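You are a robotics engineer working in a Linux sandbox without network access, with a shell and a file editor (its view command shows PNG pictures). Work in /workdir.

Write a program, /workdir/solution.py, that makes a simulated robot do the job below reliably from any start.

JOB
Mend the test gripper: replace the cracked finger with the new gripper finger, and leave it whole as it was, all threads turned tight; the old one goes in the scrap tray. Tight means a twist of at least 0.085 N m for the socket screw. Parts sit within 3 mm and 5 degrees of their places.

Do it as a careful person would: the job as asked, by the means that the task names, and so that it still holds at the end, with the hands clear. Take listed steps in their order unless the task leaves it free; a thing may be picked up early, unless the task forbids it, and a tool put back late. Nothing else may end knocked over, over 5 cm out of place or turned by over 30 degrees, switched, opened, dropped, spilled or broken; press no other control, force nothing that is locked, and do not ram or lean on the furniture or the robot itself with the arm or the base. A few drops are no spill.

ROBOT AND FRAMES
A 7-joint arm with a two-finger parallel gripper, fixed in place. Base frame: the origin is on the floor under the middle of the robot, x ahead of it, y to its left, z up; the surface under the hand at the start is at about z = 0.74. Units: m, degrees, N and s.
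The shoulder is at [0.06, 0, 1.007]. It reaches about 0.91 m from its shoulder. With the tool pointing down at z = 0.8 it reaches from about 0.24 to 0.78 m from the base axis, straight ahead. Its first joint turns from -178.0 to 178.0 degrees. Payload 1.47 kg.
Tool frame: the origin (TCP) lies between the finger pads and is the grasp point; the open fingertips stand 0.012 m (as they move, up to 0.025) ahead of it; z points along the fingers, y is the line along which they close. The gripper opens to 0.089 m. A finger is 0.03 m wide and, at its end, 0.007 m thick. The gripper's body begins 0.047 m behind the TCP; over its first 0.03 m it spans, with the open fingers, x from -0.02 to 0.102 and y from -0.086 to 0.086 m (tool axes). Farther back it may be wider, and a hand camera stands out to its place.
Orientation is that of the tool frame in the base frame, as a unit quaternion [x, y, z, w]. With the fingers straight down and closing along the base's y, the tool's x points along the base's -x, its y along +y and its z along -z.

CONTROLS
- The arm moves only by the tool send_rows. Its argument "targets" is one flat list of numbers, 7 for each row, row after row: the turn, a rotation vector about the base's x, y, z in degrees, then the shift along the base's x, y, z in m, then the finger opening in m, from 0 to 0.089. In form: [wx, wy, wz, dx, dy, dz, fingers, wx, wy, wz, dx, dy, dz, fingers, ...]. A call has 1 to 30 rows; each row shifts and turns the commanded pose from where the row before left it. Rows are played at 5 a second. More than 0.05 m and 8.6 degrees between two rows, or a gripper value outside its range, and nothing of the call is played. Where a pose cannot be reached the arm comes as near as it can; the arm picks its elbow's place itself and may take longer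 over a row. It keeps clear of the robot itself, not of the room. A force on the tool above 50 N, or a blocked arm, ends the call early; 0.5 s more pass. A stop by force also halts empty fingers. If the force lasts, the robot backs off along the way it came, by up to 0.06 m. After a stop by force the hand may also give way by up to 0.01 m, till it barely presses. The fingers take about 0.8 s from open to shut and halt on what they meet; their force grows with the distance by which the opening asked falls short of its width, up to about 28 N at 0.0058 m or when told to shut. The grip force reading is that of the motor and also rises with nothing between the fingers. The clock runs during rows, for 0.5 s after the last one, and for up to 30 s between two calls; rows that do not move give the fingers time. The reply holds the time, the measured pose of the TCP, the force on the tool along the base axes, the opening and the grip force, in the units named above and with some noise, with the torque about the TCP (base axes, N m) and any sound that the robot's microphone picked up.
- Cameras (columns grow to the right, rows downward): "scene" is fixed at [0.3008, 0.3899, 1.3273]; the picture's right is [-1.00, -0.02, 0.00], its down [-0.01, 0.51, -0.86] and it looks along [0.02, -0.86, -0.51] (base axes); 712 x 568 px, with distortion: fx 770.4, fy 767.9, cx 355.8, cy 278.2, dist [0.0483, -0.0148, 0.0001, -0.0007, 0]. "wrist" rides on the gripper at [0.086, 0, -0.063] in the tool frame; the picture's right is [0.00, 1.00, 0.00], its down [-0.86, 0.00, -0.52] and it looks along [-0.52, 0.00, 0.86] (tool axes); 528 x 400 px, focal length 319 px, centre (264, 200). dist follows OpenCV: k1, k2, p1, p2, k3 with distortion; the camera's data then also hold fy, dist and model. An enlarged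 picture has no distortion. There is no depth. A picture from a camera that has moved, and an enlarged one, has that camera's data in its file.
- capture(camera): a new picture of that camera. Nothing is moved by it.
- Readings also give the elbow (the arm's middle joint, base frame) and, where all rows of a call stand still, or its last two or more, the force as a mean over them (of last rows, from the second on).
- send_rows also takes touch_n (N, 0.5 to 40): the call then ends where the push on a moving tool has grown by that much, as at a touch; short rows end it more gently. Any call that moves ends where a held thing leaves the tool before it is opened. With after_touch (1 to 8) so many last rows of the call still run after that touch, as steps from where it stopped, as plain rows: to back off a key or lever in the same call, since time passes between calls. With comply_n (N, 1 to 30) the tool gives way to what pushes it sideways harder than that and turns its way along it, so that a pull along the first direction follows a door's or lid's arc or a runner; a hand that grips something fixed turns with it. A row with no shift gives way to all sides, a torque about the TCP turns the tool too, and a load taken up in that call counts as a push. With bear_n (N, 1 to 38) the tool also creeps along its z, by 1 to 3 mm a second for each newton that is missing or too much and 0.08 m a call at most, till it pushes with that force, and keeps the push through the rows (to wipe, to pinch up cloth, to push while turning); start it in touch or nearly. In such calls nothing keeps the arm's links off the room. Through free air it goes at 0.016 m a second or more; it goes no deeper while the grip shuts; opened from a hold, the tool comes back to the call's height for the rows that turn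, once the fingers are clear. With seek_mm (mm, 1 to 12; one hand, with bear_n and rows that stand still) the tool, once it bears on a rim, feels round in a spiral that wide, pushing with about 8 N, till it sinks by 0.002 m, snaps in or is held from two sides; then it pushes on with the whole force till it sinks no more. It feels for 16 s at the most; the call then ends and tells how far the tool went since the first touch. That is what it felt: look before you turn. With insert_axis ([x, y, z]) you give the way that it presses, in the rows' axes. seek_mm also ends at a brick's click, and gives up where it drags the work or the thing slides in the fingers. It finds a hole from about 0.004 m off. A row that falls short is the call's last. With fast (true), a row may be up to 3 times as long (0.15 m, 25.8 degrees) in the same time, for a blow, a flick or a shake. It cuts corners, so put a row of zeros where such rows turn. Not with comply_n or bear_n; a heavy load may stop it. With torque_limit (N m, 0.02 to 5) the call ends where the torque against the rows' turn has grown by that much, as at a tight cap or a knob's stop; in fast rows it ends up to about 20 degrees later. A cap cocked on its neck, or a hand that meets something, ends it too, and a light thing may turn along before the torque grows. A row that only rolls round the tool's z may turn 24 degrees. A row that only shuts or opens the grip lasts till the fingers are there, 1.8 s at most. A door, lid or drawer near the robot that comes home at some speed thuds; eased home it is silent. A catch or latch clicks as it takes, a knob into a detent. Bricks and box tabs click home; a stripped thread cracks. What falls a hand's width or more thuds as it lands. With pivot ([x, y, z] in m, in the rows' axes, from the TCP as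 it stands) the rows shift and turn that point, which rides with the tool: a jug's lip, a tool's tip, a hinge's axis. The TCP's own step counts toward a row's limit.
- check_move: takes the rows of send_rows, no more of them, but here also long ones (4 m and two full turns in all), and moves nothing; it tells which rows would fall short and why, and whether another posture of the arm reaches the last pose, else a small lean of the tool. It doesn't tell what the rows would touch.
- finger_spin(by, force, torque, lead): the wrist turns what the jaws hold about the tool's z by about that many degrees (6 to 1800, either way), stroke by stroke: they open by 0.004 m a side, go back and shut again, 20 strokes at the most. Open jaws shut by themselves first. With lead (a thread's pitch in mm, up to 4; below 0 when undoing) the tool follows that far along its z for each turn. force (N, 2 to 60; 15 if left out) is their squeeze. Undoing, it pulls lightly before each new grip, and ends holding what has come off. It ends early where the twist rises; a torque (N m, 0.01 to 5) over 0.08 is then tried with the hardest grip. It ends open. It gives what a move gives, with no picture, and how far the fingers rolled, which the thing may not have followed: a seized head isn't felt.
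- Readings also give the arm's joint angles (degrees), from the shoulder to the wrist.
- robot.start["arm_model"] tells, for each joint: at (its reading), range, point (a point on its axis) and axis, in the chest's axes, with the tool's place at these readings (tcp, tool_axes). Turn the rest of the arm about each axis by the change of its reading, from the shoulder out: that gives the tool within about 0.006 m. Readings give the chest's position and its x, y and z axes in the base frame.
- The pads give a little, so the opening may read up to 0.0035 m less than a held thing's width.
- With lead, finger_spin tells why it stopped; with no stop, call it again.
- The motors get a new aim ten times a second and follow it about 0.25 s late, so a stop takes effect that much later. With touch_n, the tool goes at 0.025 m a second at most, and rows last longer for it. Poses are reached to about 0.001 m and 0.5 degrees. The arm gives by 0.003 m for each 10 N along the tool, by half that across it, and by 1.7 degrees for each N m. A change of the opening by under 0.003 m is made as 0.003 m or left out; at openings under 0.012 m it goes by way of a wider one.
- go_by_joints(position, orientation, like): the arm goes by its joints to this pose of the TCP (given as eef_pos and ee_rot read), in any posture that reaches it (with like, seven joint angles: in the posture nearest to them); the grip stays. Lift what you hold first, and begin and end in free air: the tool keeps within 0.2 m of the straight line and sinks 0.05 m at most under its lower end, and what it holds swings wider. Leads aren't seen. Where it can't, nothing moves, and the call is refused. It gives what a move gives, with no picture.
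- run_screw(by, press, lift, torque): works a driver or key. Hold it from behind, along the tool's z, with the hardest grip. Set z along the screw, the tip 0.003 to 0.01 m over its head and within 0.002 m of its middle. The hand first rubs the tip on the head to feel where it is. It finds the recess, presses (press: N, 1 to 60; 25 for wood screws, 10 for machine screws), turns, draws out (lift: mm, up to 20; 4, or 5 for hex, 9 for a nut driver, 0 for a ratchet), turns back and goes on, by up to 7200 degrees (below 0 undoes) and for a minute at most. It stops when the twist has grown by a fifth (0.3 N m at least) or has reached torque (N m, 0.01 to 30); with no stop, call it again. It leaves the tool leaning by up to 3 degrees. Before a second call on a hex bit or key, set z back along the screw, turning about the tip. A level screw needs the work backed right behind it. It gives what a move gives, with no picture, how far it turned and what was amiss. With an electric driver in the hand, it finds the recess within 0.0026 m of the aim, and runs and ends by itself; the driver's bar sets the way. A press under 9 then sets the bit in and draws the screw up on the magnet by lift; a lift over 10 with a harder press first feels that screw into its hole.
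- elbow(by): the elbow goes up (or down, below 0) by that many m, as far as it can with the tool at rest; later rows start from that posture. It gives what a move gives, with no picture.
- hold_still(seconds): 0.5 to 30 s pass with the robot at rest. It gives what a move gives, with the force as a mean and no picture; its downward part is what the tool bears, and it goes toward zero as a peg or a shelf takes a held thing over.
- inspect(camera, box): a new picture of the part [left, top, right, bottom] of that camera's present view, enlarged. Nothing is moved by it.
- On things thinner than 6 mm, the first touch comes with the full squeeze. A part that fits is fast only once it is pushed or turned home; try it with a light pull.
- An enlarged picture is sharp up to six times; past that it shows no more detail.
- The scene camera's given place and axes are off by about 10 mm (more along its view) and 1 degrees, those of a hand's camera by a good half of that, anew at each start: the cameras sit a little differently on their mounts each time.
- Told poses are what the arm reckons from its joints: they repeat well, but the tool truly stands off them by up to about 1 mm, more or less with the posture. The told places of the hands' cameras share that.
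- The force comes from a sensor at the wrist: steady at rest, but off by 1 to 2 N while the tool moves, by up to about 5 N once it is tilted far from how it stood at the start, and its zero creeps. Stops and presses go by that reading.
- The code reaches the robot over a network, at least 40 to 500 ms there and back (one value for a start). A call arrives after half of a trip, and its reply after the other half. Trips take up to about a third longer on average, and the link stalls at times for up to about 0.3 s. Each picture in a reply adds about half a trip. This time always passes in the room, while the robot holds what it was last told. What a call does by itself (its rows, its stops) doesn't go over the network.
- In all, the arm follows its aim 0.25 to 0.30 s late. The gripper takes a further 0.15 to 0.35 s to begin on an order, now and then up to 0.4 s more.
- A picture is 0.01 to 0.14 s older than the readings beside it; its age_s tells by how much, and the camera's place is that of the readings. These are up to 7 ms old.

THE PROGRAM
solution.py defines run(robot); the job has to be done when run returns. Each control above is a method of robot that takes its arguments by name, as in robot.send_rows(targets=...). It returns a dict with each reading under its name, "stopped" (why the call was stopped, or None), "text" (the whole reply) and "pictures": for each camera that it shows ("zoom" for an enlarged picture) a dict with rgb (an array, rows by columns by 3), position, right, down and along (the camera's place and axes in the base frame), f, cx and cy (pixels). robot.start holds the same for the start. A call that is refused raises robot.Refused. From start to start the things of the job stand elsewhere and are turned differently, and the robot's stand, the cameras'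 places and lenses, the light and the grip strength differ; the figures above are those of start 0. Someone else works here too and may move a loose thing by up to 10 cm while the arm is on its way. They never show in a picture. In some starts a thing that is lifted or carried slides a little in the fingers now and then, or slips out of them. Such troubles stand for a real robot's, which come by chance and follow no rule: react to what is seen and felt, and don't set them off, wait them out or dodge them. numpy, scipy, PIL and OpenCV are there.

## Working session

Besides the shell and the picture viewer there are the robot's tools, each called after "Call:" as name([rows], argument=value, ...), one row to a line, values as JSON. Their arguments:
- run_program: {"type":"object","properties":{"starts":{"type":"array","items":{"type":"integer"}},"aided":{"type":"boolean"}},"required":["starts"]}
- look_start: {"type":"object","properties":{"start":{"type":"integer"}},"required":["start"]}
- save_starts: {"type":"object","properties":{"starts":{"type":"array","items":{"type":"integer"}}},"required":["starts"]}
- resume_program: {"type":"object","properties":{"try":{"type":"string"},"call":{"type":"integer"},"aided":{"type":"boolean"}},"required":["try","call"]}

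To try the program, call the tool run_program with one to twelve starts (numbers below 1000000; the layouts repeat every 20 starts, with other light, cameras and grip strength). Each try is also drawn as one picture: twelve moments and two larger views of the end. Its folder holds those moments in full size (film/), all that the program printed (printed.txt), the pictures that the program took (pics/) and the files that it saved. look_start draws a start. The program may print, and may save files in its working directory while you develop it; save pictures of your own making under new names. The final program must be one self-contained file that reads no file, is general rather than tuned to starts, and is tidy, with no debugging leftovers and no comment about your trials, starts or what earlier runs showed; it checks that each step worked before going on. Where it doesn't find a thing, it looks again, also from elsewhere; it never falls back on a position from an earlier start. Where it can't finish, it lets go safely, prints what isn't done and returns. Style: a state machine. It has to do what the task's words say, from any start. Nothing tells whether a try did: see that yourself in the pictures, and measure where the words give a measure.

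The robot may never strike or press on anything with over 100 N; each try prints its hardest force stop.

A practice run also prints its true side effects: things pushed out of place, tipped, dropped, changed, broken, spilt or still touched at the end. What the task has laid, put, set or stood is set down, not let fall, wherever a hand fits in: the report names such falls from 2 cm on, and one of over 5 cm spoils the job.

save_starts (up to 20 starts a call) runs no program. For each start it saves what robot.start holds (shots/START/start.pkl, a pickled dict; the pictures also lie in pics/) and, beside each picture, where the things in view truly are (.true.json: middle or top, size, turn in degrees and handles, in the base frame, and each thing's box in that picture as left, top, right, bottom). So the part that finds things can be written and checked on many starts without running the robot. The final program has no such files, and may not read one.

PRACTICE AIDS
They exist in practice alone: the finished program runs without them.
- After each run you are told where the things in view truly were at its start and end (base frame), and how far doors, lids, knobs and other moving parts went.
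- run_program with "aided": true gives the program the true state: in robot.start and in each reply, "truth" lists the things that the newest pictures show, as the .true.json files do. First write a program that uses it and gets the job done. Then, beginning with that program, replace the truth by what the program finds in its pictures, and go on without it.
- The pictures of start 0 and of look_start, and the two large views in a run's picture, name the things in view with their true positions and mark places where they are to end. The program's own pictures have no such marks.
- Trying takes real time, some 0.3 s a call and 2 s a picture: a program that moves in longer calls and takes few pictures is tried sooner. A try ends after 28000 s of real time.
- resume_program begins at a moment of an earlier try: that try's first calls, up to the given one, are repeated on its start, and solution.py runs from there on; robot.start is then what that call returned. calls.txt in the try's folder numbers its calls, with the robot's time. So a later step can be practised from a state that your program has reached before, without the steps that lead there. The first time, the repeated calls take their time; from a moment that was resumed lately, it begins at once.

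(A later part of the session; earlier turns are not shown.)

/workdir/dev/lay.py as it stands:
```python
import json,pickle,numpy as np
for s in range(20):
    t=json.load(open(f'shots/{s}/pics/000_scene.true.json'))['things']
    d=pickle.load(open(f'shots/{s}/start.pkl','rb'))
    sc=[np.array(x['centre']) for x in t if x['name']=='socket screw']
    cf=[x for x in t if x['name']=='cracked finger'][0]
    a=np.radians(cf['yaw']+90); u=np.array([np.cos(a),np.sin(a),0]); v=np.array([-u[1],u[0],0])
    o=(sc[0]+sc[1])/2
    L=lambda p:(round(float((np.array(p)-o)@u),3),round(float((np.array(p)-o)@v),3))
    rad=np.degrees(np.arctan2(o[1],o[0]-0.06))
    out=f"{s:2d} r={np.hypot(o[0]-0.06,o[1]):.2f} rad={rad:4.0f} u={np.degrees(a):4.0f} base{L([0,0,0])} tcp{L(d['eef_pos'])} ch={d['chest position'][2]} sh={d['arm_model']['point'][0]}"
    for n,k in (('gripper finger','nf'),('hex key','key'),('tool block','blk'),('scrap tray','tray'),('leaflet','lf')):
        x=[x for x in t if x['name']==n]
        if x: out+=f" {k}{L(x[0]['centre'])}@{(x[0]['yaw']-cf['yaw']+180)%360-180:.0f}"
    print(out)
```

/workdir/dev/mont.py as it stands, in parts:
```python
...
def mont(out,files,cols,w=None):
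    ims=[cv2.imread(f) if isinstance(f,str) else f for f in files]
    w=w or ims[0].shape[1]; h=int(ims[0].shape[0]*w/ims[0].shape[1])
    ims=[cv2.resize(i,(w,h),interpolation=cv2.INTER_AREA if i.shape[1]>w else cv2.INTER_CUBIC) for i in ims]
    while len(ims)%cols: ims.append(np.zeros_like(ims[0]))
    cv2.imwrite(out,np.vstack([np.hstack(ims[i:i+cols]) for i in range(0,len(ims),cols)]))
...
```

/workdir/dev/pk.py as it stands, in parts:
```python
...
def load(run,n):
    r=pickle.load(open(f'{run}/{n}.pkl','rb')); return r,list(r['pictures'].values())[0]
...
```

```bash
cd /workdir; cat dev/vis.py; cat dev/ex6.py; cat dev/pk.py dev/mont.py
```

```text
import numpy as np, cv2, pickle, json
from scipy.spatial.transform import Rotation as Rot
from scipy.optimize import least_squares
def pic(run,n):
    r=pickle.load(open(f'{run}/{n}.pkl','rb')); return list(r['pictures'].values())[0], r
class View:
    def __init__(s,p,cal=np.zeros(6)):
        s.rgb=p['rgb']; s.f=p['f']; s.c=np.array([p['cx'],p['cy']],float)
        s.R0=Rot.from_matrix(np.column_stack([p['right'],p['down'],p['along']])).as_matrix(); s.p0=np.array(p['position'],float); s.set(cal)
    def set(s,cal):
        s.R=s.R0@Rot.from_rotvec(cal[:3]).as_matrix(); s.p=s.p0+s.R0@cal[3:6]; return s
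    def project(s,P):
        q=(np.asarray(P)-s.p)@s.R; return q[...,:2]/q[...,2:]*s.f+s.c
    def ray(s,px):
        px=(np.asarray(px,float)-s.c)/s.f; return np.concatenate([px,np.ones(px.shape[:-1]+(1,))],-1)@s.R.T
    def plane(s,px,z):
        d=s.ray(px); return s.p+d*((z-s.p[2])/d[...,2:])
    def sample(s,P,img=None):
        q=s.project(P).astype(np.float32); return cv2.remap(s.rgb if img is None else img,q[...,0],q[...,1],cv2.INTER_CUBIC,borderMode=cv2.BORDER_CONSTANT)
def frame(run):
    _,r=pic(run,'survey'); cf=[t for t in r['truth'] if t['name']=='cracked finger'][0]
    a=np.radians(cf['yaw']+90); u=np.array([np.cos(a),np.sin(a),0]); v=np.array([-u[1],u[0],0])
    o=np.array(cf['centre']); 
    # snap to the layout grid
    uu=round((o@u+0.037-0.026)/0.05)*0.05+0.026; vv=round((o@v-0.003+0.014)/0.05)*0.05-0.014
    return uu*u+vv*v,u,v
def grid(o,u,v,ur,vr,z,res):
    U,V=np.meshgrid(np.arange(ur[1],ur[0],-res),np.arange(vr[1],vr[0],-res),indexing='ij')
    return o+U[...,None]*u+V[...,None]*v+[0,0,z]
def letter_patch(vw,c,u,v,z,half=(0.022,0.046),res=0.0003):
    g=grid(c,u,v,(-half[0],half[0]),(-half[1],half[1]),z,res)
    im=cv2.cvtColor(vw.sample(g),cv2.COLOR_RGB2GRAY).astype(np.float32)
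    return cv2.GaussianBlur(im,(0,0),1.5),g
def calibrate(pics,o,u,v,z0=0.792,zprior=None,usef=False,verbose=False):
    cal=np.zeros(6); z=z0; c=o+0.053*u+0.032*v; V=[View(p) for p in pics]; f0=[w.f for w in V]; ex=np.zeros(2)
    for it in range(3):
        for w in V: w.set(cal)
        ref,g=letter_patch(V[0],c,u,v,z)
        # centre on the lettering
        hp=np.clip(ref-cv2.GaussianBlur(ref,(0,0),8),0,None); s=cv2.boxFilter(hp,-1,(190,26)); s[:40]=s[-40:]=0; s[:,:110]=s[:,-110:]=0
        iy,ix=np.unravel_index(s.argmax(),s.shape); c=g[iy,ix]*[1,1,0]
        tpl,g=letter_patch(V[0],c,u,v,z,(0.008,0.034)); h,wd=tpl.shape
        pts=np.array([[wd/2+dx,h/2+dy] for dx in(-85,85) for dy in(-10,10)]); obs=[]; cc=[]
        for w in V:
            im,G=letter_patch(w,c,u,v,z); m=cv2.matchTemplate(im,tpl,cv2.TM_CCOEFF_NORMED); loc=cv2.minMaxLoc(m)[3]
            W=np.array([[1,0,loc[0]],[0,1,loc[1]]],np.float32)
            q,W=cv2.findTransformECC(tpl,im,W,cv2.MOTION_AFFINE,(3,60,1e-6),None,1); cc.append(q)
            xy=pts@W[:,:2].T+W[:,2]; obs.append(w.project(G[0,0]-0.0003*(xy[:,1:]*u+xy[:,:1]*v)))
        P0=V[0].plane(obs[0],z)
        def res(x):
            P=np.column_stack([x[7:15].reshape(4,2),np.full(4,x[6])]); r=[]
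            for w,ob,f in zip(V,obs,f0):
                w.f=f*(1+x[15]); w.set(x[:6]); r.append(((w.plane(ob,x[6])-P)[:,:2]*1000).ravel())
            r.append([(x[6]-z0)*1000*(zprior or 0),x[15]*(1 if usef else 1e4)])
            return np.concatenate(r)
        sol=least_squares(res,np.r_[cal,z,P0[:,:2].ravel(),0],x_scale=1e-3); cal=sol.x[:6]; z=sol.x[6]
    r=res(sol.x)[:-2].reshape(len(V),4,2); P=sol.x[7:15].reshape(4,2)
    return cal,z,r,P,cc,sol.x[15]
def ruled(vw,o,u,v,ur,vr,z,res,step=0.01):
    im=vw.sample(grid(o,u,v,ur,vr,z,res))[:,:,::-1].copy(); ov=im.copy()
    for a in np.arange(np.ceil(ur[0]/step)*step,ur[1],step):
        y=int(round((ur[1]-a)/res)); cv2.line(ov,(0,y),(9999,y),(0,255,255),1); cv2.putText(im,f'{a*1000:.0f}',(0,y+4),0,0.4,(0,0,255),1)
    for a in np.arange(np.ceil(vr[0]/step)*step,vr[1],step):
        x=int(round((vr[1]-a)/res)); cv2.line(ov,(x,0),(x,9999),(0,255,255),1); cv2.putText(im,f'{a*1000:.0f}',(x-10,10),0,0.4,(0,0,255),1)
    return cv2.addWeighted(im,0.8,ov,0.2,0)
def run(robot):
    robot=Logged(robot)
    a=Arm(robot); T=truth(robot.start)
    def shot(n,box=None):
        r=a.shot(n,'wrist',box); T.update(truth(r)); return r
    def mv(tag,*x,**k):
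        robot.tag=tag; r=a.move(*x,**k); T.update(truth(r)); return r
    cf=T['cracked finger'][0]; uy=cf['yaw']+90
    u=np.array([np.cos(np.radians(uy)),np.sin(np.radians(uy)),0]); v=np.array([-u[1],u[0],0])
    o=np.array(cf['centre'])+0.037*u-0.003*v; o[2]=0
    F=lambda uu,vv,z:o+uu*u+vv*v+[0,0,z]
    a.move(F(-0.05,0,1.08)); jump(a,F(-0.03,0,1.08),uy)
    a.move(F(0.0,-0.02,1.05),down(uy,28)); shot('survey')
    for i,(uu,vv,z,dy,pit) in enumerate([(0.03,0.03,0.93,0,0),(0.03,0.03,0.93,75,0),(0.03,0.03,0.93,-75,0),(-0.03,0.0,0.88,0,0),(0.06,-0.04,0.90,0,0),(0.0,0.0,0.87,0,28)]):
        a.move(F(uu,vv,z),down(uy+dy,pit)); shot(f'cal{i}')
    a.move(F(-0.05,-0.05,0.90),down(uy))
    robot.tag='tiny'
    for i in range(6): a.rows([[0,0,0,0.0001,0,0,a.gap]])
    for i in range(3): a.rows([[0,0,0,0,0,0,a.gap]])
    for i in range(4): a.rows([[0,0,0,0,0,-0.0005,a.gap]])
    for cyc in range(5):
        nf=T['gripper finger'][0]
        mv('over',[*nf['centre'][:2],0.90],down(uy),gap=0.05); shot(f'n{cyc}'); nf=T['gripper finger'][0]
        if nf['tilt']>20: break
        ny=nf['yaw']+90; n=np.array([np.cos(np.radians(ny)),np.sin(np.radians(ny)),0]); m=np.array([-n[1],n[0],0])
        g=np.array(nf['centre'])+0.005*n-0.0025*m; g[2]=0.7435+0.025
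        yaw=uy+(ny-uy+90)%180-90
        mv('over',g+[0,0,0.05],down(yaw),gap=0.036)
        mv('down',g,down(yaw),step=0.02); mv('shut',gap=0)
        for tag,p in (('lift1',g+[0,0,0.01]),('lift2',g+[0,0,0.03]),('lift3',g+[0,0,0.07]),('carry1',(g+F(-0.1,-0.1,g[2]))/2+[0,0,0.07]),('carry2',F(-0.05,0,g[2]+0.07)),('back',g+[0,0,0.07]),('lower1',g+[0,0,0.03]),('lower2',g+[0,0,0.01])):
            mv(tag,p,step=0.02)
            if a.last['finger_gap']<0.005: break
        else: mv('set',g,step=0.005,touch_n=4)
        mv('open',gap=0.04); mv('up',a.p+[0,0,0.07])
    shot('end')
import pickle,sys,cv2
sys.path.insert(0,'/workdir/dev')
from mont import mont
def load(run,n):
    r=pickle.load(open(f'{run}/{n}.pkl','rb')); return r,list(r['pictures'].values())[0]
if __name__=='__main__':
    run=sys.argv[1]
    mont('/workdir/dev/m.png',[load(run,n)[1]['rgb'][:,:,::-1].copy() for n in sys.argv[4:]],int(sys.argv[2]),int(sys.argv[3]))
import cv2,sys,numpy as np
def mont(out,files,cols,w=None):
    ims=[cv2.imread(f) if isinstance(f,str) else f for f in files]
    w=w or ims[0].shape[1]; h=int(ims[0].shape[0]*w/ims[0].shape[1])
    ims=[cv2.resize(i,(w,h),interpolation=cv2.INTER_AREA if i.shape[1]>w else cv2.INTER_CUBIC) for i in ims]
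    while len(ims)%cols: ims.append(np.zeros_like(ims[0]))
    cv2.imwrite(out,np.vstack([np.hstack(ims[i:i+cols]) for i in range(0,len(ims),cols)]))
if __name__=='__main__':
    mont(sys.argv[1],sys.argv[4:],int(sys.argv[2]),int(sys.argv[3]))
```

View /workdir/start0/pics/000_scene.png

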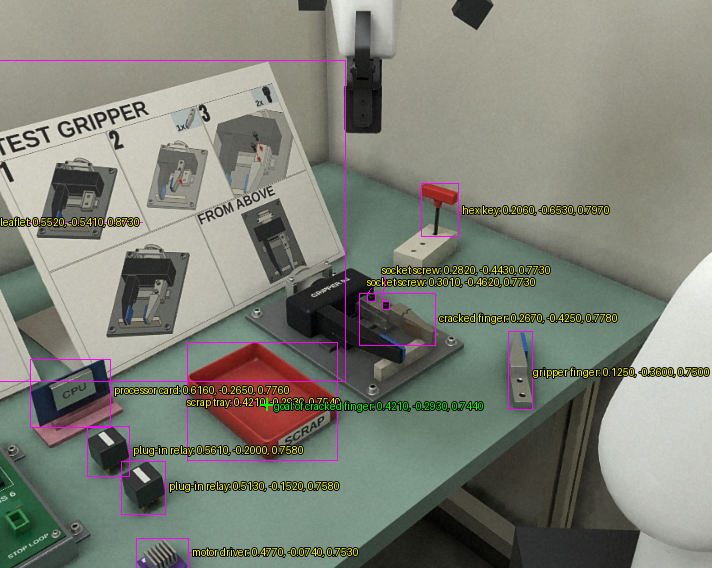

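```bash
cd /workdir; ls runs/006_start8 runs/002_start17 runs/003_start17 runs/004_start17 runs/005_start17; python3 dev/pk.py runs/006_start8 3 528 survey cal0 cal3 cal5 scr k0 k1 k2 k3 k4 n0 n1
```

```text
runs/002_start17:
b0.pkl
b1.pkl
bz0.pkl
bz1.pkl
calls.txt
film
film.png
n0.pkl
n1.pkl
nz0.pkl
nz1.pkl
pics
printed.txt
solution.py
w0.pkl
w1.pkl
w2.pkl
w3.pkl
w4.pkl
w5.pkl
w6.pkl
w7.pkl
wz0.pkl
wz1.pkl
wz2.pkl
wz3.pkl
wz4.pkl
wz5.pkl
wz6.pkl
wz7.pkl
z_fix.pkl
z_leaf.pkl

runs/003_start17:
calls.txt
film
film.png
k0.pkl
k1.pkl
k2.pkl
k3.pkl
k4.pkl
k4z.pkl
nf0.pkl
nf1.pkl
nf2.pkl
nf3.pkl
pics
printed.txt
s0.pkl
s0s.pkl
s0z.pkl
s1z.pkl
s2z.pkl
s3z.pkl
s4z.pkl
solution.py

runs/004_start17:
calls.txt
film
film.png
pics
printed.txt
s.pkl
s0.pkl
s0z.pkl
s1z.pkl
s2z.pkl
s3z.pkl
s4z.pkl
solution.py

runs/005_start17:
calls.txt
film
film.png
pics
printed.txt
solution.py
z1.pkl
z2.pkl
z3.pkl
z4.pkl
z5.pkl
z6.pkl
z7.pkl
z8.pkl

runs/006_start8:
cal0.pkl
cal1.pkl
cal2.pkl
cal3.pkl
cal4.pkl
cal5.pkl
calls.txt
film
film.png
k0.pkl
k1.pkl
k2.pkl
k3.pkl
k4.pkl
n0.pkl
n1.pkl
n2.pkl
n3.pkl
n4.pkl
pics
printed.txt
scr.pkl
solution.py
survey.pkl
```

View /workdir/dev/m.png

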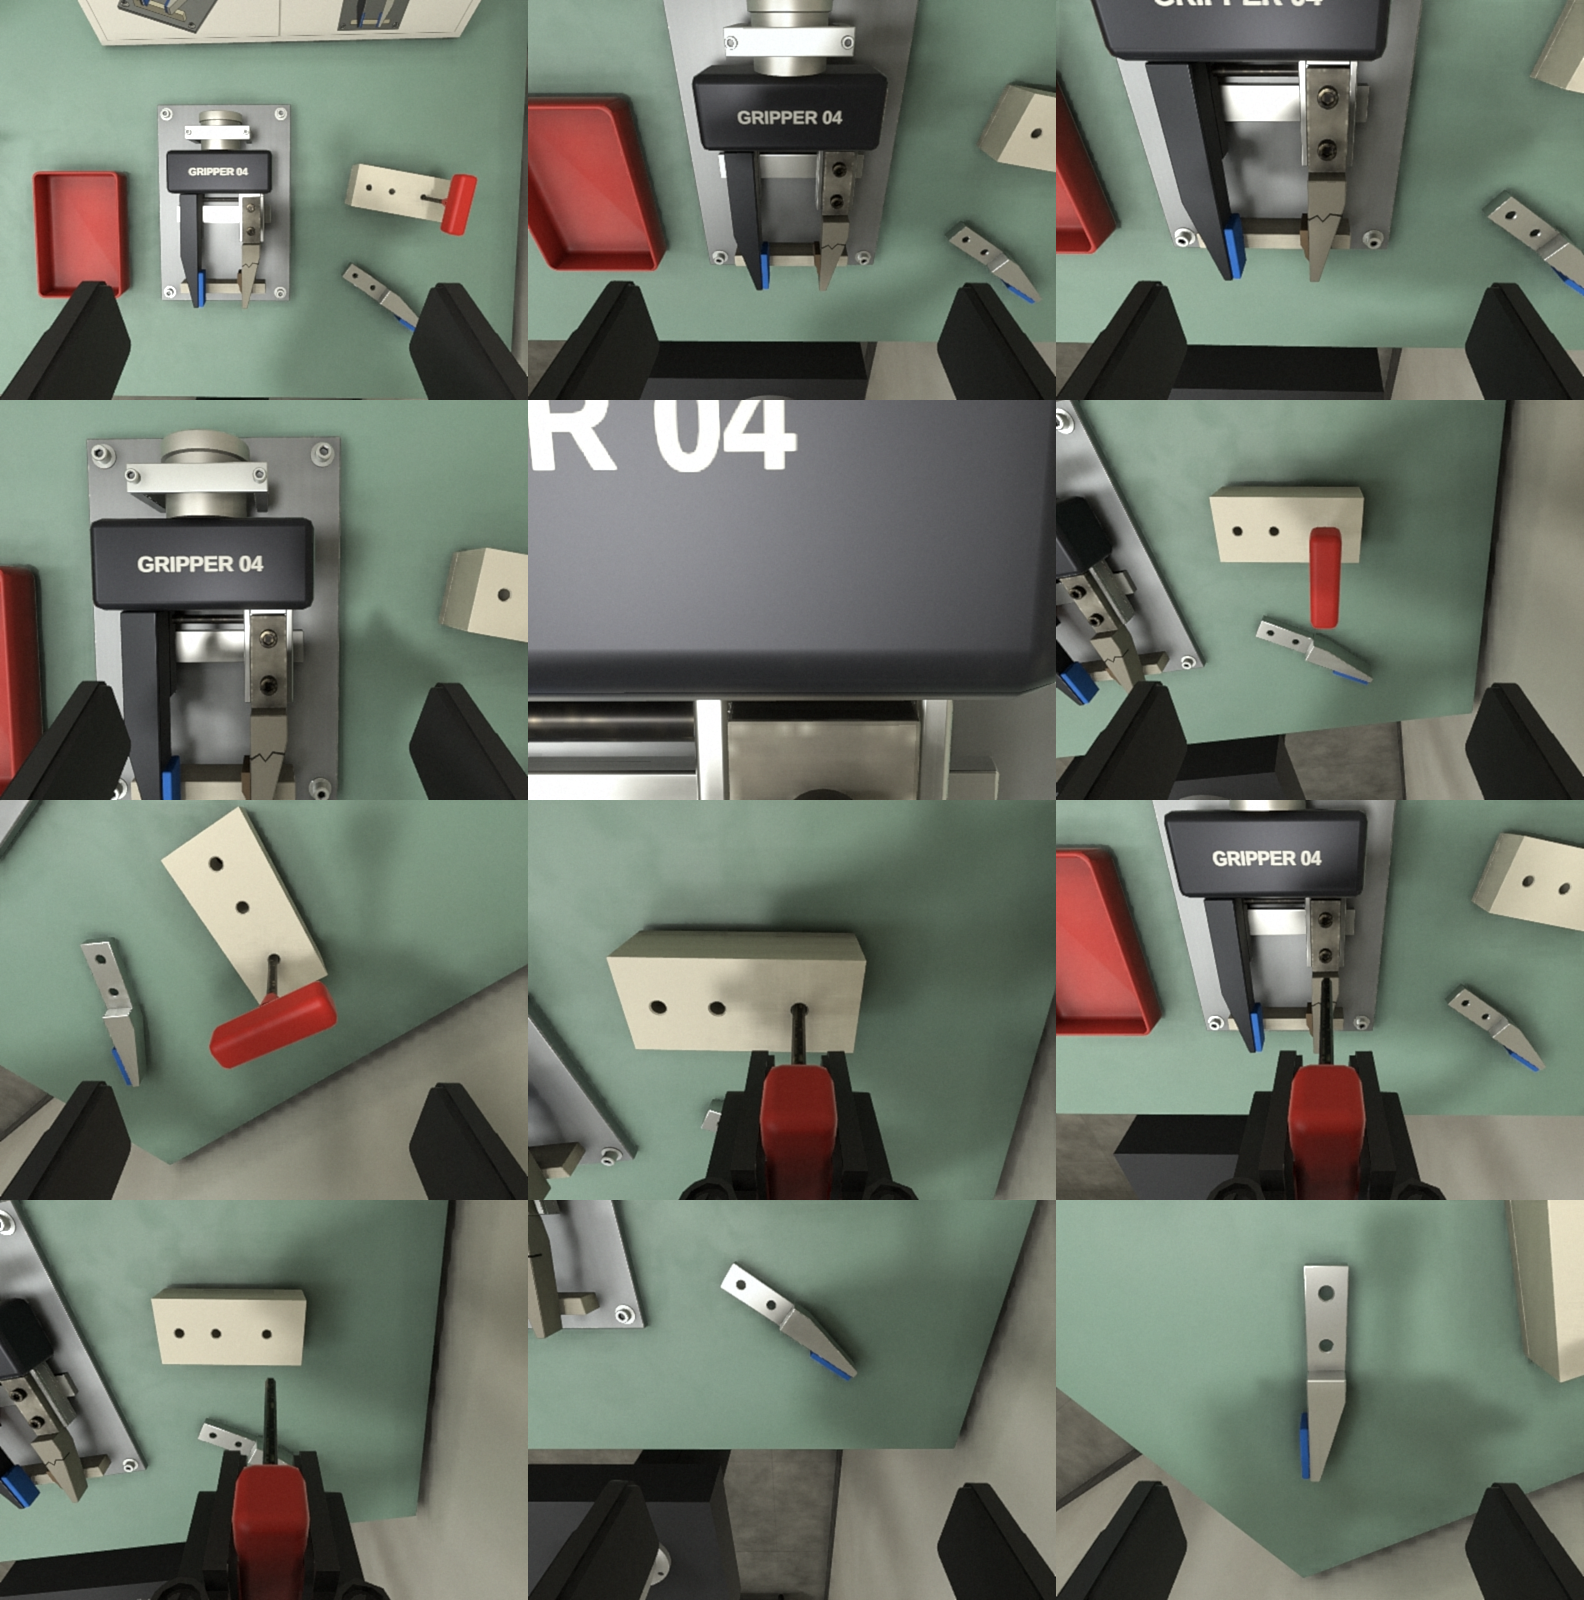

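```bash
cd /workdir; cat dev/tr.py; python3 dev/tr.py 2>&1 | head -80; python3 dev/lay.py | head -30
```

```text
import json,sys,glob,numpy as np
from scipy.spatial.transform import Rotation as Rot
for R in sorted(glob.glob('runs/007_*')):
    L=[json.loads(l) for l in open(R+'/log.jsonl')]
    print(R); prev=None; cyc=0; tg=0; pw=None
    for e in L:
        r=e['reply']; t=[x for x in r.get('truth',[]) if x['name']=='gripper finger']
        if not t or 'ee_rot' not in r: continue
        t=t[0]; Rm=Rot.from_quat(r['ee_rot']).as_matrix(); rel=Rm.T@(np.array(t['centre'])-r['eef_pos'])
        heard=[l for l in r['text'].split('\n') if 'heard' in l]
        if e['tag']=='shut': cyc+=1; prev=(rel,t['tilt']); tg=r['t']
        elif e['tag'] in('over','down','up'):
            if pw is not None and e['tag']!='up' and np.linalg.norm(np.array(t['centre'])-pw)>0.004: print('   moved',cyc,e['tag'],r['t'],pw,t['centre'],t['yaw'])
            prev=None
        elif prev is not None and e['tag']!='open':
            if np.linalg.norm(rel-prev[0])>0.0018 or abs(t['tilt']-prev[1])>2 or heard or r['stopped'] and e['tag']!='set':
                print('  ',cyc,e['tag'],f"dt={r['t']-tg:.1f}",np.round((rel-prev[0])*1000),'tilt',t['tilt'],'z',t['centre'][2],r['finger_gap'],heard,(r['stopped'] or '')[:70])
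            prev=(rel,t['tilt'])
        pw=np.array(t['centre'])
for R in ('runs/007_start4','runs/007_start30'):
    L=[json.loads(l) for l in open(R+'/log.jsonl')]
    X=[e['reply'] for e in L if e['tag']=='tiny']
    print(np.round((np.array([x['eef_pos'] for x in X])-X[0]['eef_pos'])*1000,1).T)
runs/007_start17
   5 lift2 dt=2.0 [ 2. -2. 23.] tilt 19 z 0.758 0.0204 [] 
   5 lift3 dt=2.7 [-2.  9. 13.] tilt 0 z 0.75 0.0 [] stopped in row 1: the held thing left the tool; the commanded pose is 
runs/007_start23
runs/007_start26
runs/007_start29
runs/007_start30
   2 lift1 dt=0.8 [ 0. -0.  9.] tilt 0 z 0.75 0.0204 [] 
runs/007_start33
   moved 0 over 43.7 [0.316 0.329 0.75 ] [0.365, 0.316, 0.75] 29.0
   moved 0 down 45.2 [0.365 0.316 0.75 ] [0.392, 0.31, 0.75] 40.0
   1 lift1 dt=1.1 [-1. -0. 10.] tilt 0 z 0.75 0.0 [] 
runs/007_start35
   1 lift2 dt=1.8 [-0. -1. -0.] tilt 3 z 0.767 0.02 [] 
runs/007_start36
   4 carry2 dt=5.7 [24. 16. 67.] tilt 5 z 0.755 0.0 [] stopped in row 6: the held thing left the tool; the commanded pose is 
   5 carry2 dt=5.3 [-1.  1.  1.] tilt 9 z 0.825 0.02 [] 
   5 set dt=10.0 [ 0.  0. -1.] tilt 5 z 0.756 0.02 [] 
runs/007_start39
runs/007_start4
   2 back dt=8.8 [-1. -1.  2.] tilt 5 z 0.818 0.02 [] 
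   2 set dt=12.0 [ 1. -0. -1.] tilt 1 z 0.751 0.02 [] 
[[ 0.   0.   0.1  0.   0.1  0.1  0.1  0.1  0.1  0.1  1.2  1.2  1.2]
 [ 0.   0.   0.   0.   0.   0.   0.   0.   0.   0.   0.3  0.2  0.3]
 [ 0.   0.   0.   0.   0.   0.   0.   0.   0.   0.  -1.2 -1.1 -2.2]]
[[ 0.   0.   0.   0.8  0.8  0.8  0.8  0.8  0.8  0.8  0.8  0.8  0.7]
 [ 0.   0.   0.  -0.4 -0.4 -0.4 -0.4 -0.4 -0.4 -0.4 -0.2 -0.3 -0.4]
 [ 0.   0.1  0.1 -0.3 -0.2 -0.3 -0.3 -0.2 -0.2 -0.2 -1.2 -1.  -2.1]]
 0 r=0.51 rad= -63 u= -45 base(-0.526, 0.114) tcp(-0.083, 0.107) ch=1.007 sh=[0.06, 0.0, 0.0] nf(-0.183, -0.052)@133 key(0.081, -0.202)@12 tray(-0.021, 0.204)@0 lf(0.247, 0.122)@4
 1 r=0.64 rad=  76 u=  90 base(-0.626, 0.214) tcp(-0.271, 0.036) ch=1.0071 sh=[0.06, 0.0, 0.0] nf(-0.092, -0.118)@-96 key(0.038, -0.146)@-7 tray(-0.021, 0.204)@0
 2 r=0.48 rad=  42 u=  45 base(-0.526, 0.064) tcp(-0.087, -0.083) ch=1.0069 sh=[0.06, 0.0, 0.0] nf(-0.109, -0.127)@158 key(0.04, -0.179)@31 blk(0.028, -0.157)@31 tray(-0.021, 0.204)@0
 3 r=0.58 rad=  43 u=  45 base(-0.626, 0.064) tcp(-0.093, 0.07) ch=1.007 sh=[0.06, 0.0, 0.0] nf(-0.163, -0.121)@71 key(0.026, -0.2)@11 blk(0.023, -0.175)@11 tray(-0.021, 0.204)@0
 4 r=0.56 rad= -61 u= -45 base(-0.576, 0.114) tcp(-0.124, 0.28) ch=1.007 sh=[0.06, 0.0, 0.0] nf(-0.054, -0.166)@-63 tray(-0.021, 0.204)@0
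 5 r=0.53 rad=  48 u=  45 base(-0.576, 0.014) tcp(-0.116, -0.174) ch=1.0069 sh=[0.06, 0.0, 0.0] nf(-0.074, -0.156)@-81 key(0.0, -0.168)@4 blk(-0.0, -0.142)@4 lf(0.262, -0.062)@2
 6 r=0.58 rad=  48 u=  45 base(-0.626, 0.014) tcp(-0.256, 0.368) ch=1.0069 sh=[0.06, 0.0, 0.0] nf(-0.117, -0.147)@-12 tray(-0.022, 0.204)@0
 7 r=0.51 rad= -63 u= -45 base(-0.526, 0.114) tcp(-0.106, -0.014) ch=1.0069 sh=[0.06, 0.0, 0.0] nf(-0.104, -0.141)@-18 key(0.088, -0.183)@18 blk(0.082, -0.158)@18 tray(-0.021, 0.204)@0
 8 r=0.42 rad=  -9 u=   0 base(-0.476, 0.064) tcp(-0.115, -0.022) ch=1.007 sh=[0.06, 0.0, 0.0] nf(-0.103, -0.165)@55 key(0.023, -0.193)@-10 blk(0.029, -0.168)@-10 tray(-0.021, 0.204)@0
 9 r=0.56 rad=  27 u=  45 base(-0.576, 0.214) tcp(-0.18, 0.302) ch=1.0071 sh=[0.06, 0.0, 0.0] nf(-0.137, -0.16)@-126 tray(-0.021, 0.203)@0
10 r=0.48 rad= -70 u= -45 base(-0.476, 0.164) tcp(-0.058, 0.362) ch=1.0069 sh=[0.06, 0.0, 0.0] nf(-0.079, -0.1)@-140 tray(-0.021, 0.204)@0 lf(0.283, 0.573)@0
11 r=0.59 rad= -55 u= -45 base(-0.626, 0.064) tcp(-0.117, 0.018) ch=1.0072 sh=[0.06, 0.0, 0.0] nf(-0.144, -0.182)@134 key(0.062, -0.161)@10 blk(0.06, -0.135)@10 tray(-0.021, 0.204)@0
12 r=0.53 rad=  43 u=  45 base(-0.576, 0.064) tcp(-0.192, 0.261) ch=1.0072 sh=[0.06, 0.0, 0.0] nf(-0.143, 0.017)@72 tray(-0.022, 0.204)@0
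13 r=0.50 rad=  72 u=  90 base(-0.476, 0.214) tcp(-0.088, -0.142) ch=1.0072 sh=[0.06, 0.0, 0.0] nf(-0.147, -0.102)@6 key(0.1, -0.178)@5 blk(0.1, -0.152)@5
14 r=0.59 rad= -16 u=   0 base(-0.626, 0.164) tcp(-0.325, -0.157) ch=1.0069 sh=[0.06, 0.0, 0.0] nf(-0.097, -0.161)@52 key(0.041, -0.17)@22 blk(0.033, -0.145)@22
15 r=0.60 rad=  33 u=  45 base(-0.626, 0.164) tcp(-0.263, 0.134) ch=1.007 sh=[0.06, 0.0, 0.0] nf(-0.154, -0.139)@-41 key(-0.049, -0.198)@-3 blk(-0.045, -0.172)@-3 tray(-0.021, 0.204)@0
16 r=0.45 rad= -22 u=   0 base(-0.476, 0.164) tcp(-0.05, 0.344) ch=1.0068 sh=[0.06, 0.0, 0.0] nf(-0.064, -0.194)@92 tray(-0.021, 0.204)@0
17 r=0.47 rad=  -2 u=   0 base(-0.526, 0.014) tcp(-0.109, 0.035) ch=1.007 sh=[0.06, 0.0, 0.0] nf(-0.146, -0.185)@-29 key(0.098, -0.175)@-1 blk(0.1, -0.149)@-1 tray(-0.021, 0.204)@0
18 r=0.45 rad= -22 u=   0 base(-0.476, 0.164) tcp(-0.017, -0.097) ch=1.0069 sh=[0.06, 0.0, 0.0] nf(-0.072, -0.128)@-49 key(0.048, -0.203)@12 blk(0.045, -0.177)@12 tray(-0.021, 0.204)@0 lf(0.275, 0.061)@-10
19 r=0.53 rad=  20 u=  45 base(-0.526, 0.264) tcp(-0.144, 0.353) ch=1.007 sh=[0.06, 0.0, 0.0] nf(-0.103, -0.104)@168 tray(-0.02, 0.204)@0
```

```bash
cd /workdir; python3 dev/pk.py runs/005_start17 4 400 z1 z2 z3 z4 z5 z6 z7 z8; cp dev/m.png dev/m1.png; python3 dev/pk.py runs/004_start17 3 528 s s0 s0z s1z s2z s4z; python3 -c "
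import cv2,numpy as np
a=cv2.imread('dev/m1.png');b=cv2.imread('dev/m.png');b=cv2.resize(b,(a.shape[1],int(b.shape[0]*a.shape[1]/b.shape[1])));cv2.imwrite('dev/m.png',np.vstack([a,b]))"
```

```text
(no output)
```

View /workdir/dev/m.png

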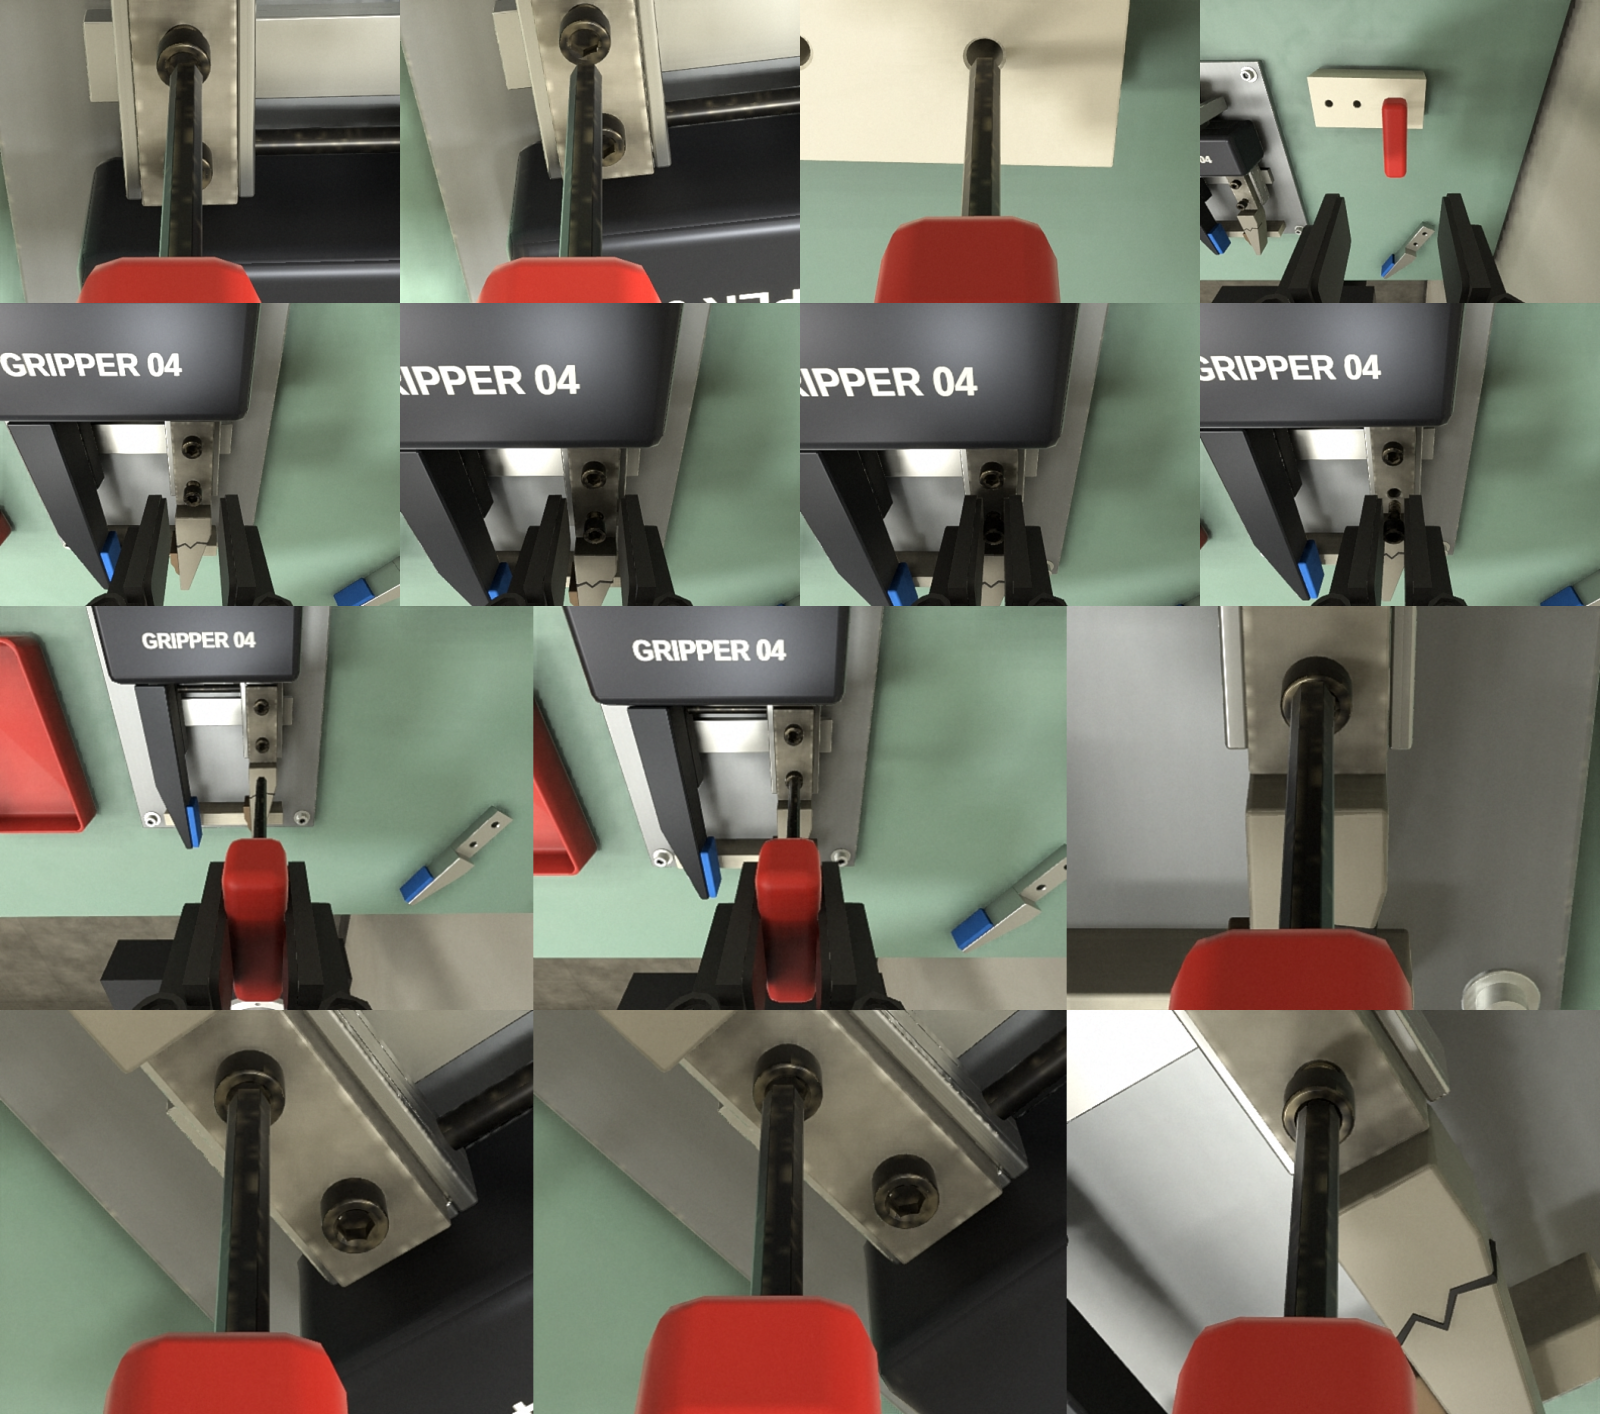

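```bash
cd /workdir; python3 - <<'E'
import json,numpy as np
for R in ('runs/007_start4','runs/007_start30','runs/007_start23'):
    L=[json.loads(l) for l in open(R+'/log.jsonl')]
    for e in L:
        if e['tag']=='tiny': r=e['reply']; print(r['t'],r['eef_pos'],r['ee_rot'],r['joint angles'],r['ft_force'],r['wrist_torque'])
    print()
print(L[-3]['reply']['text'])
E
python3 - <<'E'
import sys,glob,pickle
sys.path.insert(0,'/workdir/dev')
from mont import mont
fs=sorted(glob.glob('/workdir/runs/00[67]*/survey.pkl'))
mont('/workdir/dev/m.png',[list(pickle.load(open(f,'rb'))['pictures'].values())[0]['rgb'][:,:,::-1].copy() for f in fs],4,400)
E
```

```text
25.5 [0.2547, -0.4884, 0.8997] [0.924, -0.384, 0.001, 0.001] [-63.3, 14.4, -5.3, 110.5, 1.6, 55.0, -24.3] [0.0, 0.0, -0.1] [0.0, 0.0, 0.01]
26.4 [0.2547, -0.4884, 0.8997] [0.924, -0.384, 0.001, 0.001] [-63.3, 14.4, -5.3, 110.5, 1.6, 55.0, -24.3] [0.0, -0.1, -0.1] [0.0, 0.0, 0.0]
27.2 [0.2548, -0.4884, 0.8997] [0.924, -0.384, 0.001, 0.001] [-63.3, 14.4, -5.3, 110.5, 1.6, 55.0, -24.3] [0.0, 0.0, 0.0] [0.0, 0.0, 0.0]
28.1 [0.2547, -0.4884, 0.8997] [0.924, -0.384, 0.001, 0.001] [-63.3, 14.4, -5.3, 110.5, 1.6, 55.0, -24.3] [-0.3, 0.0, -0.1] [0.0, -0.04, 0.0]
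29.0 [0.2548, -0.4884, 0.8997] [0.924, -0.384, 0.001, 0.001] [-63.3, 14.4, -5.3, 110.5, 1.6, 55.0, -24.3] [-0.2, 0.0, 0.0] [0.0, -0.03, 0.0]
29.8 [0.2548, -0.4884, 0.8997] [0.924, -0.384, 0.001, 0.001] [-63.3, 14.4, -5.3, 110.5, 1.6, 55.0, -24.3] [-0.1, -0.2, 0.1] [0.02, -0.02, 0.0]
30.7 [0.2548, -0.4884, 0.8997] [0.924, -0.384, 0.001, 0.001] [-63.3, 14.4, -5.3, 110.5, 1.6, 55.0, -24.3] [-0.2, -0.1, 0.1] [0.01, -0.03, 0.0]
31.5 [0.2548, -0.4884, 0.8997] [0.924, -0.384, 0.001, 0.001] [-63.3, 14.4, -5.3, 110.5, 1.6, 55.0, -24.3] [-0.2, -0.1, 0.0] [0.01, -0.03, 0.0]
32.4 [0.2548, -0.4884, 0.8997] [0.924, -0.384, 0.001, 0.001] [-63.3, 14.4, -5.3, 110.5, 1.6, 55.0, -24.3] [-0.3, -0.1, 0.1] [0.02, -0.05, 0.0]
33.3 [0.2548, -0.4884, 0.8997] [0.924, -0.384, 0.001, 0.001] [-63.3, 14.4, -5.3, 110.5, 1.6, 55.0, -24.3] [-0.2, 0.1, 0.0] [-0.01, -0.03, 0.01]
34.2 [0.2559, -0.4881, 0.8985] [0.924, -0.384, 0.001, 0.001] [-63.2, 14.5, -5.3, 110.5, 1.6, 54.8, -24.2] [-0.2, -0.1, -0.3] [0.01, -0.03, 0.01]
35.0 [0.2559, -0.4882, 0.8986] [0.924, -0.384, 0.001, 0.001] [-63.2, 14.5, -5.3, 110.5, 1.6, 54.8, -24.2] [-0.1, 0.2, -0.1] [-0.02, -0.02, 0.01]
35.9 [0.2559, -0.4881, 0.8975] [0.924, -0.384, 0.001, 0.001] [-63.2, 14.6, -5.3, 110.6, 1.6, 54.7, -24.2] [-0.1, -0.1, -0.2] [0.02, -0.02, 0.0]

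24.7 [0.1497, -0.4534, 0.8996] [0.925, -0.381, 0.0, 0.0] [-73.3, 3.2, -5.6, 124.9, 0.3, 51.9, -34.2] [0.4, -0.7, 0.0] [0.1, 0.05, 0.01]
25.6 [0.1497, -0.4534, 0.8997] [0.925, -0.381, 0.0, 0.0] [-73.3, 3.2, -5.6, 124.9, 0.3, 51.9, -34.2] [0.4, -0.5, -0.2] [0.08, 0.04, 0.01]
26.5 [0.1497, -0.4534, 0.8997] [0.925, -0.381, 0.0, 0.0] [-73.3, 3.2, -5.6, 124.9, 0.3, 51.9, -34.2] [0.3, -0.5, -0.2] [0.08, 0.04, 0.0]
27.4 [0.1505, -0.4538, 0.8993] [0.925, -0.381, 0.0, 0.0] [-73.2, 3.3, -5.6, 124.7, 0.3, 52.0, -34.1] [0.1, -0.4, 0.1] [0.06, -0.01, 0.0]
28.3 [0.1505, -0.4538, 0.8994] [0.925, -0.381, 0.0, 0.0] [-73.2, 3.3, -5.6, 124.7, 0.3, 52.0, -34.1] [0.1, -0.3, 0.2] [0.06, -0.01, 0.0]
29.1 [0.1505, -0.4538, 0.8993] [0.925, -0.381, 0.0, 0.0] [-73.2, 3.3, -5.6, 124.7, 0.3, 52.0, -34.1] [0.1, -0.5, 0.1] [0.08, 0.01, 0.0]
30.0 [0.1505, -0.4538, 0.8993] [0.925, -0.381, 0.0, 0.0] [-73.2, 3.3, -5.6, 124.7, 0.3, 52.0, -34.1] [0.0, -0.3, 0.0] [0.06, 0.0, 0.0]
30.9 [0.1505, -0.4538, 0.8994] [0.925, -0.381, 0.0, 0.0] [-73.2, 3.3, -5.6, 124.7, 0.3, 51.9, -34.1] [0.2, -0.3, 0.0] [0.04, 0.02, 0.0]
31.8 [0.1505, -0.4538, 0.8994] [0.925, -0.381, 0.0, 0.0] [-73.2, 3.3, -5.6, 124.7, 0.3, 51.9, -34.1] [0.1, -0.5, 0.2] [0.07, -0.01, 0.0]
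32.7 [0.1505, -0.4538, 0.8994] [0.925, -0.381, 0.0, 0.0] [-73.2, 3.3, -5.6, 124.7, 0.3, 52.0, -34.1] [0.0, -0.4, 0.1] [0.07, -0.01, 0.0]
33.5 [0.1505, -0.4536, 0.8984] [0.925, -0.381, 0.0, 0.0] [-73.2, 3.4, -5.6, 124.8, 0.4, 51.8, -34.2] [0.0, 0.2, -0.3] [-0.01, -0.01, 0.0]
34.4 [0.1505, -0.4537, 0.8986] [0.925, -0.381, 0.0, 0.0] [-73.2, 3.4, -5.6, 124.8, 0.4, 51.8, -34.2] [0.0, 0.1, -0.4] [-0.01, 0.0, -0.01]
35.3 [0.1504, -0.4538, 0.8975] [0.925, -0.381, 0.0, 0.0] [-73.2, 3.5, -5.6, 124.9, 0.4, 51.6, -34.2] [-0.1, -0.2, 0.1] [0.04, -0.03, 0.01]

28.7 [0.4881, 0.3265, 0.8995] [0.925, 0.38, 0.003, 0.003] [35.7, 16.6, 1.9, 107.3, -1.1, 55.9, -6.6] [0.2, 0.0, -0.1] [-0.01, 0.04, 0.01]
29.6 [0.4892, 0.3259, 0.8996] [0.925, 0.38, 0.003, 0.003] [35.6, 16.7, 1.9, 107.2, -1.1, 55.9, -6.7] [0.0, 0.1, -0.3] [-0.02, 0.0, 0.01]
30.7 [0.4891, 0.326, 0.8995] [0.925, 0.38, 0.003, 0.003] [35.6, 16.7, 1.9, 107.2, -1.1, 55.9, -6.7] [0.0, 0.1, -0.4] [-0.02, 0.0, 0.0]
31.7 [0.4891, 0.326, 0.8995] [0.925, 0.38, 0.003, 0.003] [35.6, 16.7, 1.9, 107.2, -1.1, 55.9, -6.7] [0.0, 0.2, -0.2] [-0.04, 0.0, 0.0]
32.7 [0.4891, 0.326, 0.8995] [0.925, 0.38, 0.003, 0.003] [35.6, 16.7, 1.9, 107.2, -1.1, 55.9, -6.7] [-0.1, 0.3, -0.2] [-0.04, -0.01, 0.01]
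33.8 [0.4891, 0.326, 0.8995] [0.925, 0.38, 0.003, 0.003] [35.6, 16.7, 1.9, 107.2, -1.1, 55.9, -6.7] [0.0, 0.1, -0.2] [-0.02, 0.02, 0.01]
34.8 [0.4891, 0.326, 0.8995] [0.925, 0.38, 0.003, 0.003] [35.6, 16.7, 1.9, 107.2, -1.1, 55.9, -6.7] [0.2, 0.3, -0.4] [-0.04, 0.04, 0.01]
35.8 [0.4891, 0.326, 0.8995] [0.925, 0.38, 0.003, 0.003] [35.6, 16.7, 1.9, 107.2, -1.1, 55.9, -6.7] [-0.1, -0.1, -0.2] [0.0, -0.01, 0.0]
36.8 [0.4891, 0.326, 0.8995] [0.925, 0.38, 0.003, 0.003] [35.6, 16.7, 1.9, 107.2, -1.1, 55.9, -6.7] [0.0, 0.2, -0.3] [-0.03, 0.0, 0.0]
37.8 [0.4891, 0.326, 0.8995] [0.925, 0.38, 0.003, 0.003] [35.6, 16.7, 1.9, 107.2, -1.1, 55.9, -6.7] [0.1, 0.0, -0.5] [-0.01, 0.02, 0.0]
38.8 [0.489, 0.3257, 0.8985] [0.925, 0.38, 0.003, 0.003] [35.6, 16.7, 1.9, 107.3, -1.1, 55.7, -6.7] [0.2, 0.1, 0.1] [0.0, 0.02, 0.0]
39.9 [0.489, 0.3257, 0.8986] [0.925, 0.38, 0.003, 0.003] [35.6, 16.7, 1.9, 107.3, -1.1, 55.8, -6.7] [0.4, 0.1, -0.1] [-0.02, 0.06, 0.0]
40.9 [0.4889, 0.3259, 0.8975] [0.925, 0.38, 0.003, 0.003] [35.6, 16.8, 1.9, 107.4, -1.1, 55.6, -6.7] [0.2, 0.2, 0.1] [-0.04, 0.03, 0.0]

t: 161.0
eef_pos: [0.4595, 0.2024, 0.7675]
ee_rot: [0.531, 0.848, 0.001, 0.001]
ft_force: [0.0, 0.2, -0.2]
mean force: [0.13, 0.09, 0.64]
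wrist_torque: [-0.03, 0.02, 0.0]
finger_gap: 0.0396
grip_force: 0.0
joint angles: [25.0, 16.5, 1.8, 133.7, -1.0, 29.6, -88.4]
elbow: [0.181, 0.0578, 1.2729]
joints allow a turn about the tool's z of: [310.0, -130.0]
chest position: [0.0, -0.0, 1.007]
chest axes: [[1.0, 0.0, 0.0], [0.0, 1.0, 0.0], [0.0, 0.0, 1.0]]
```

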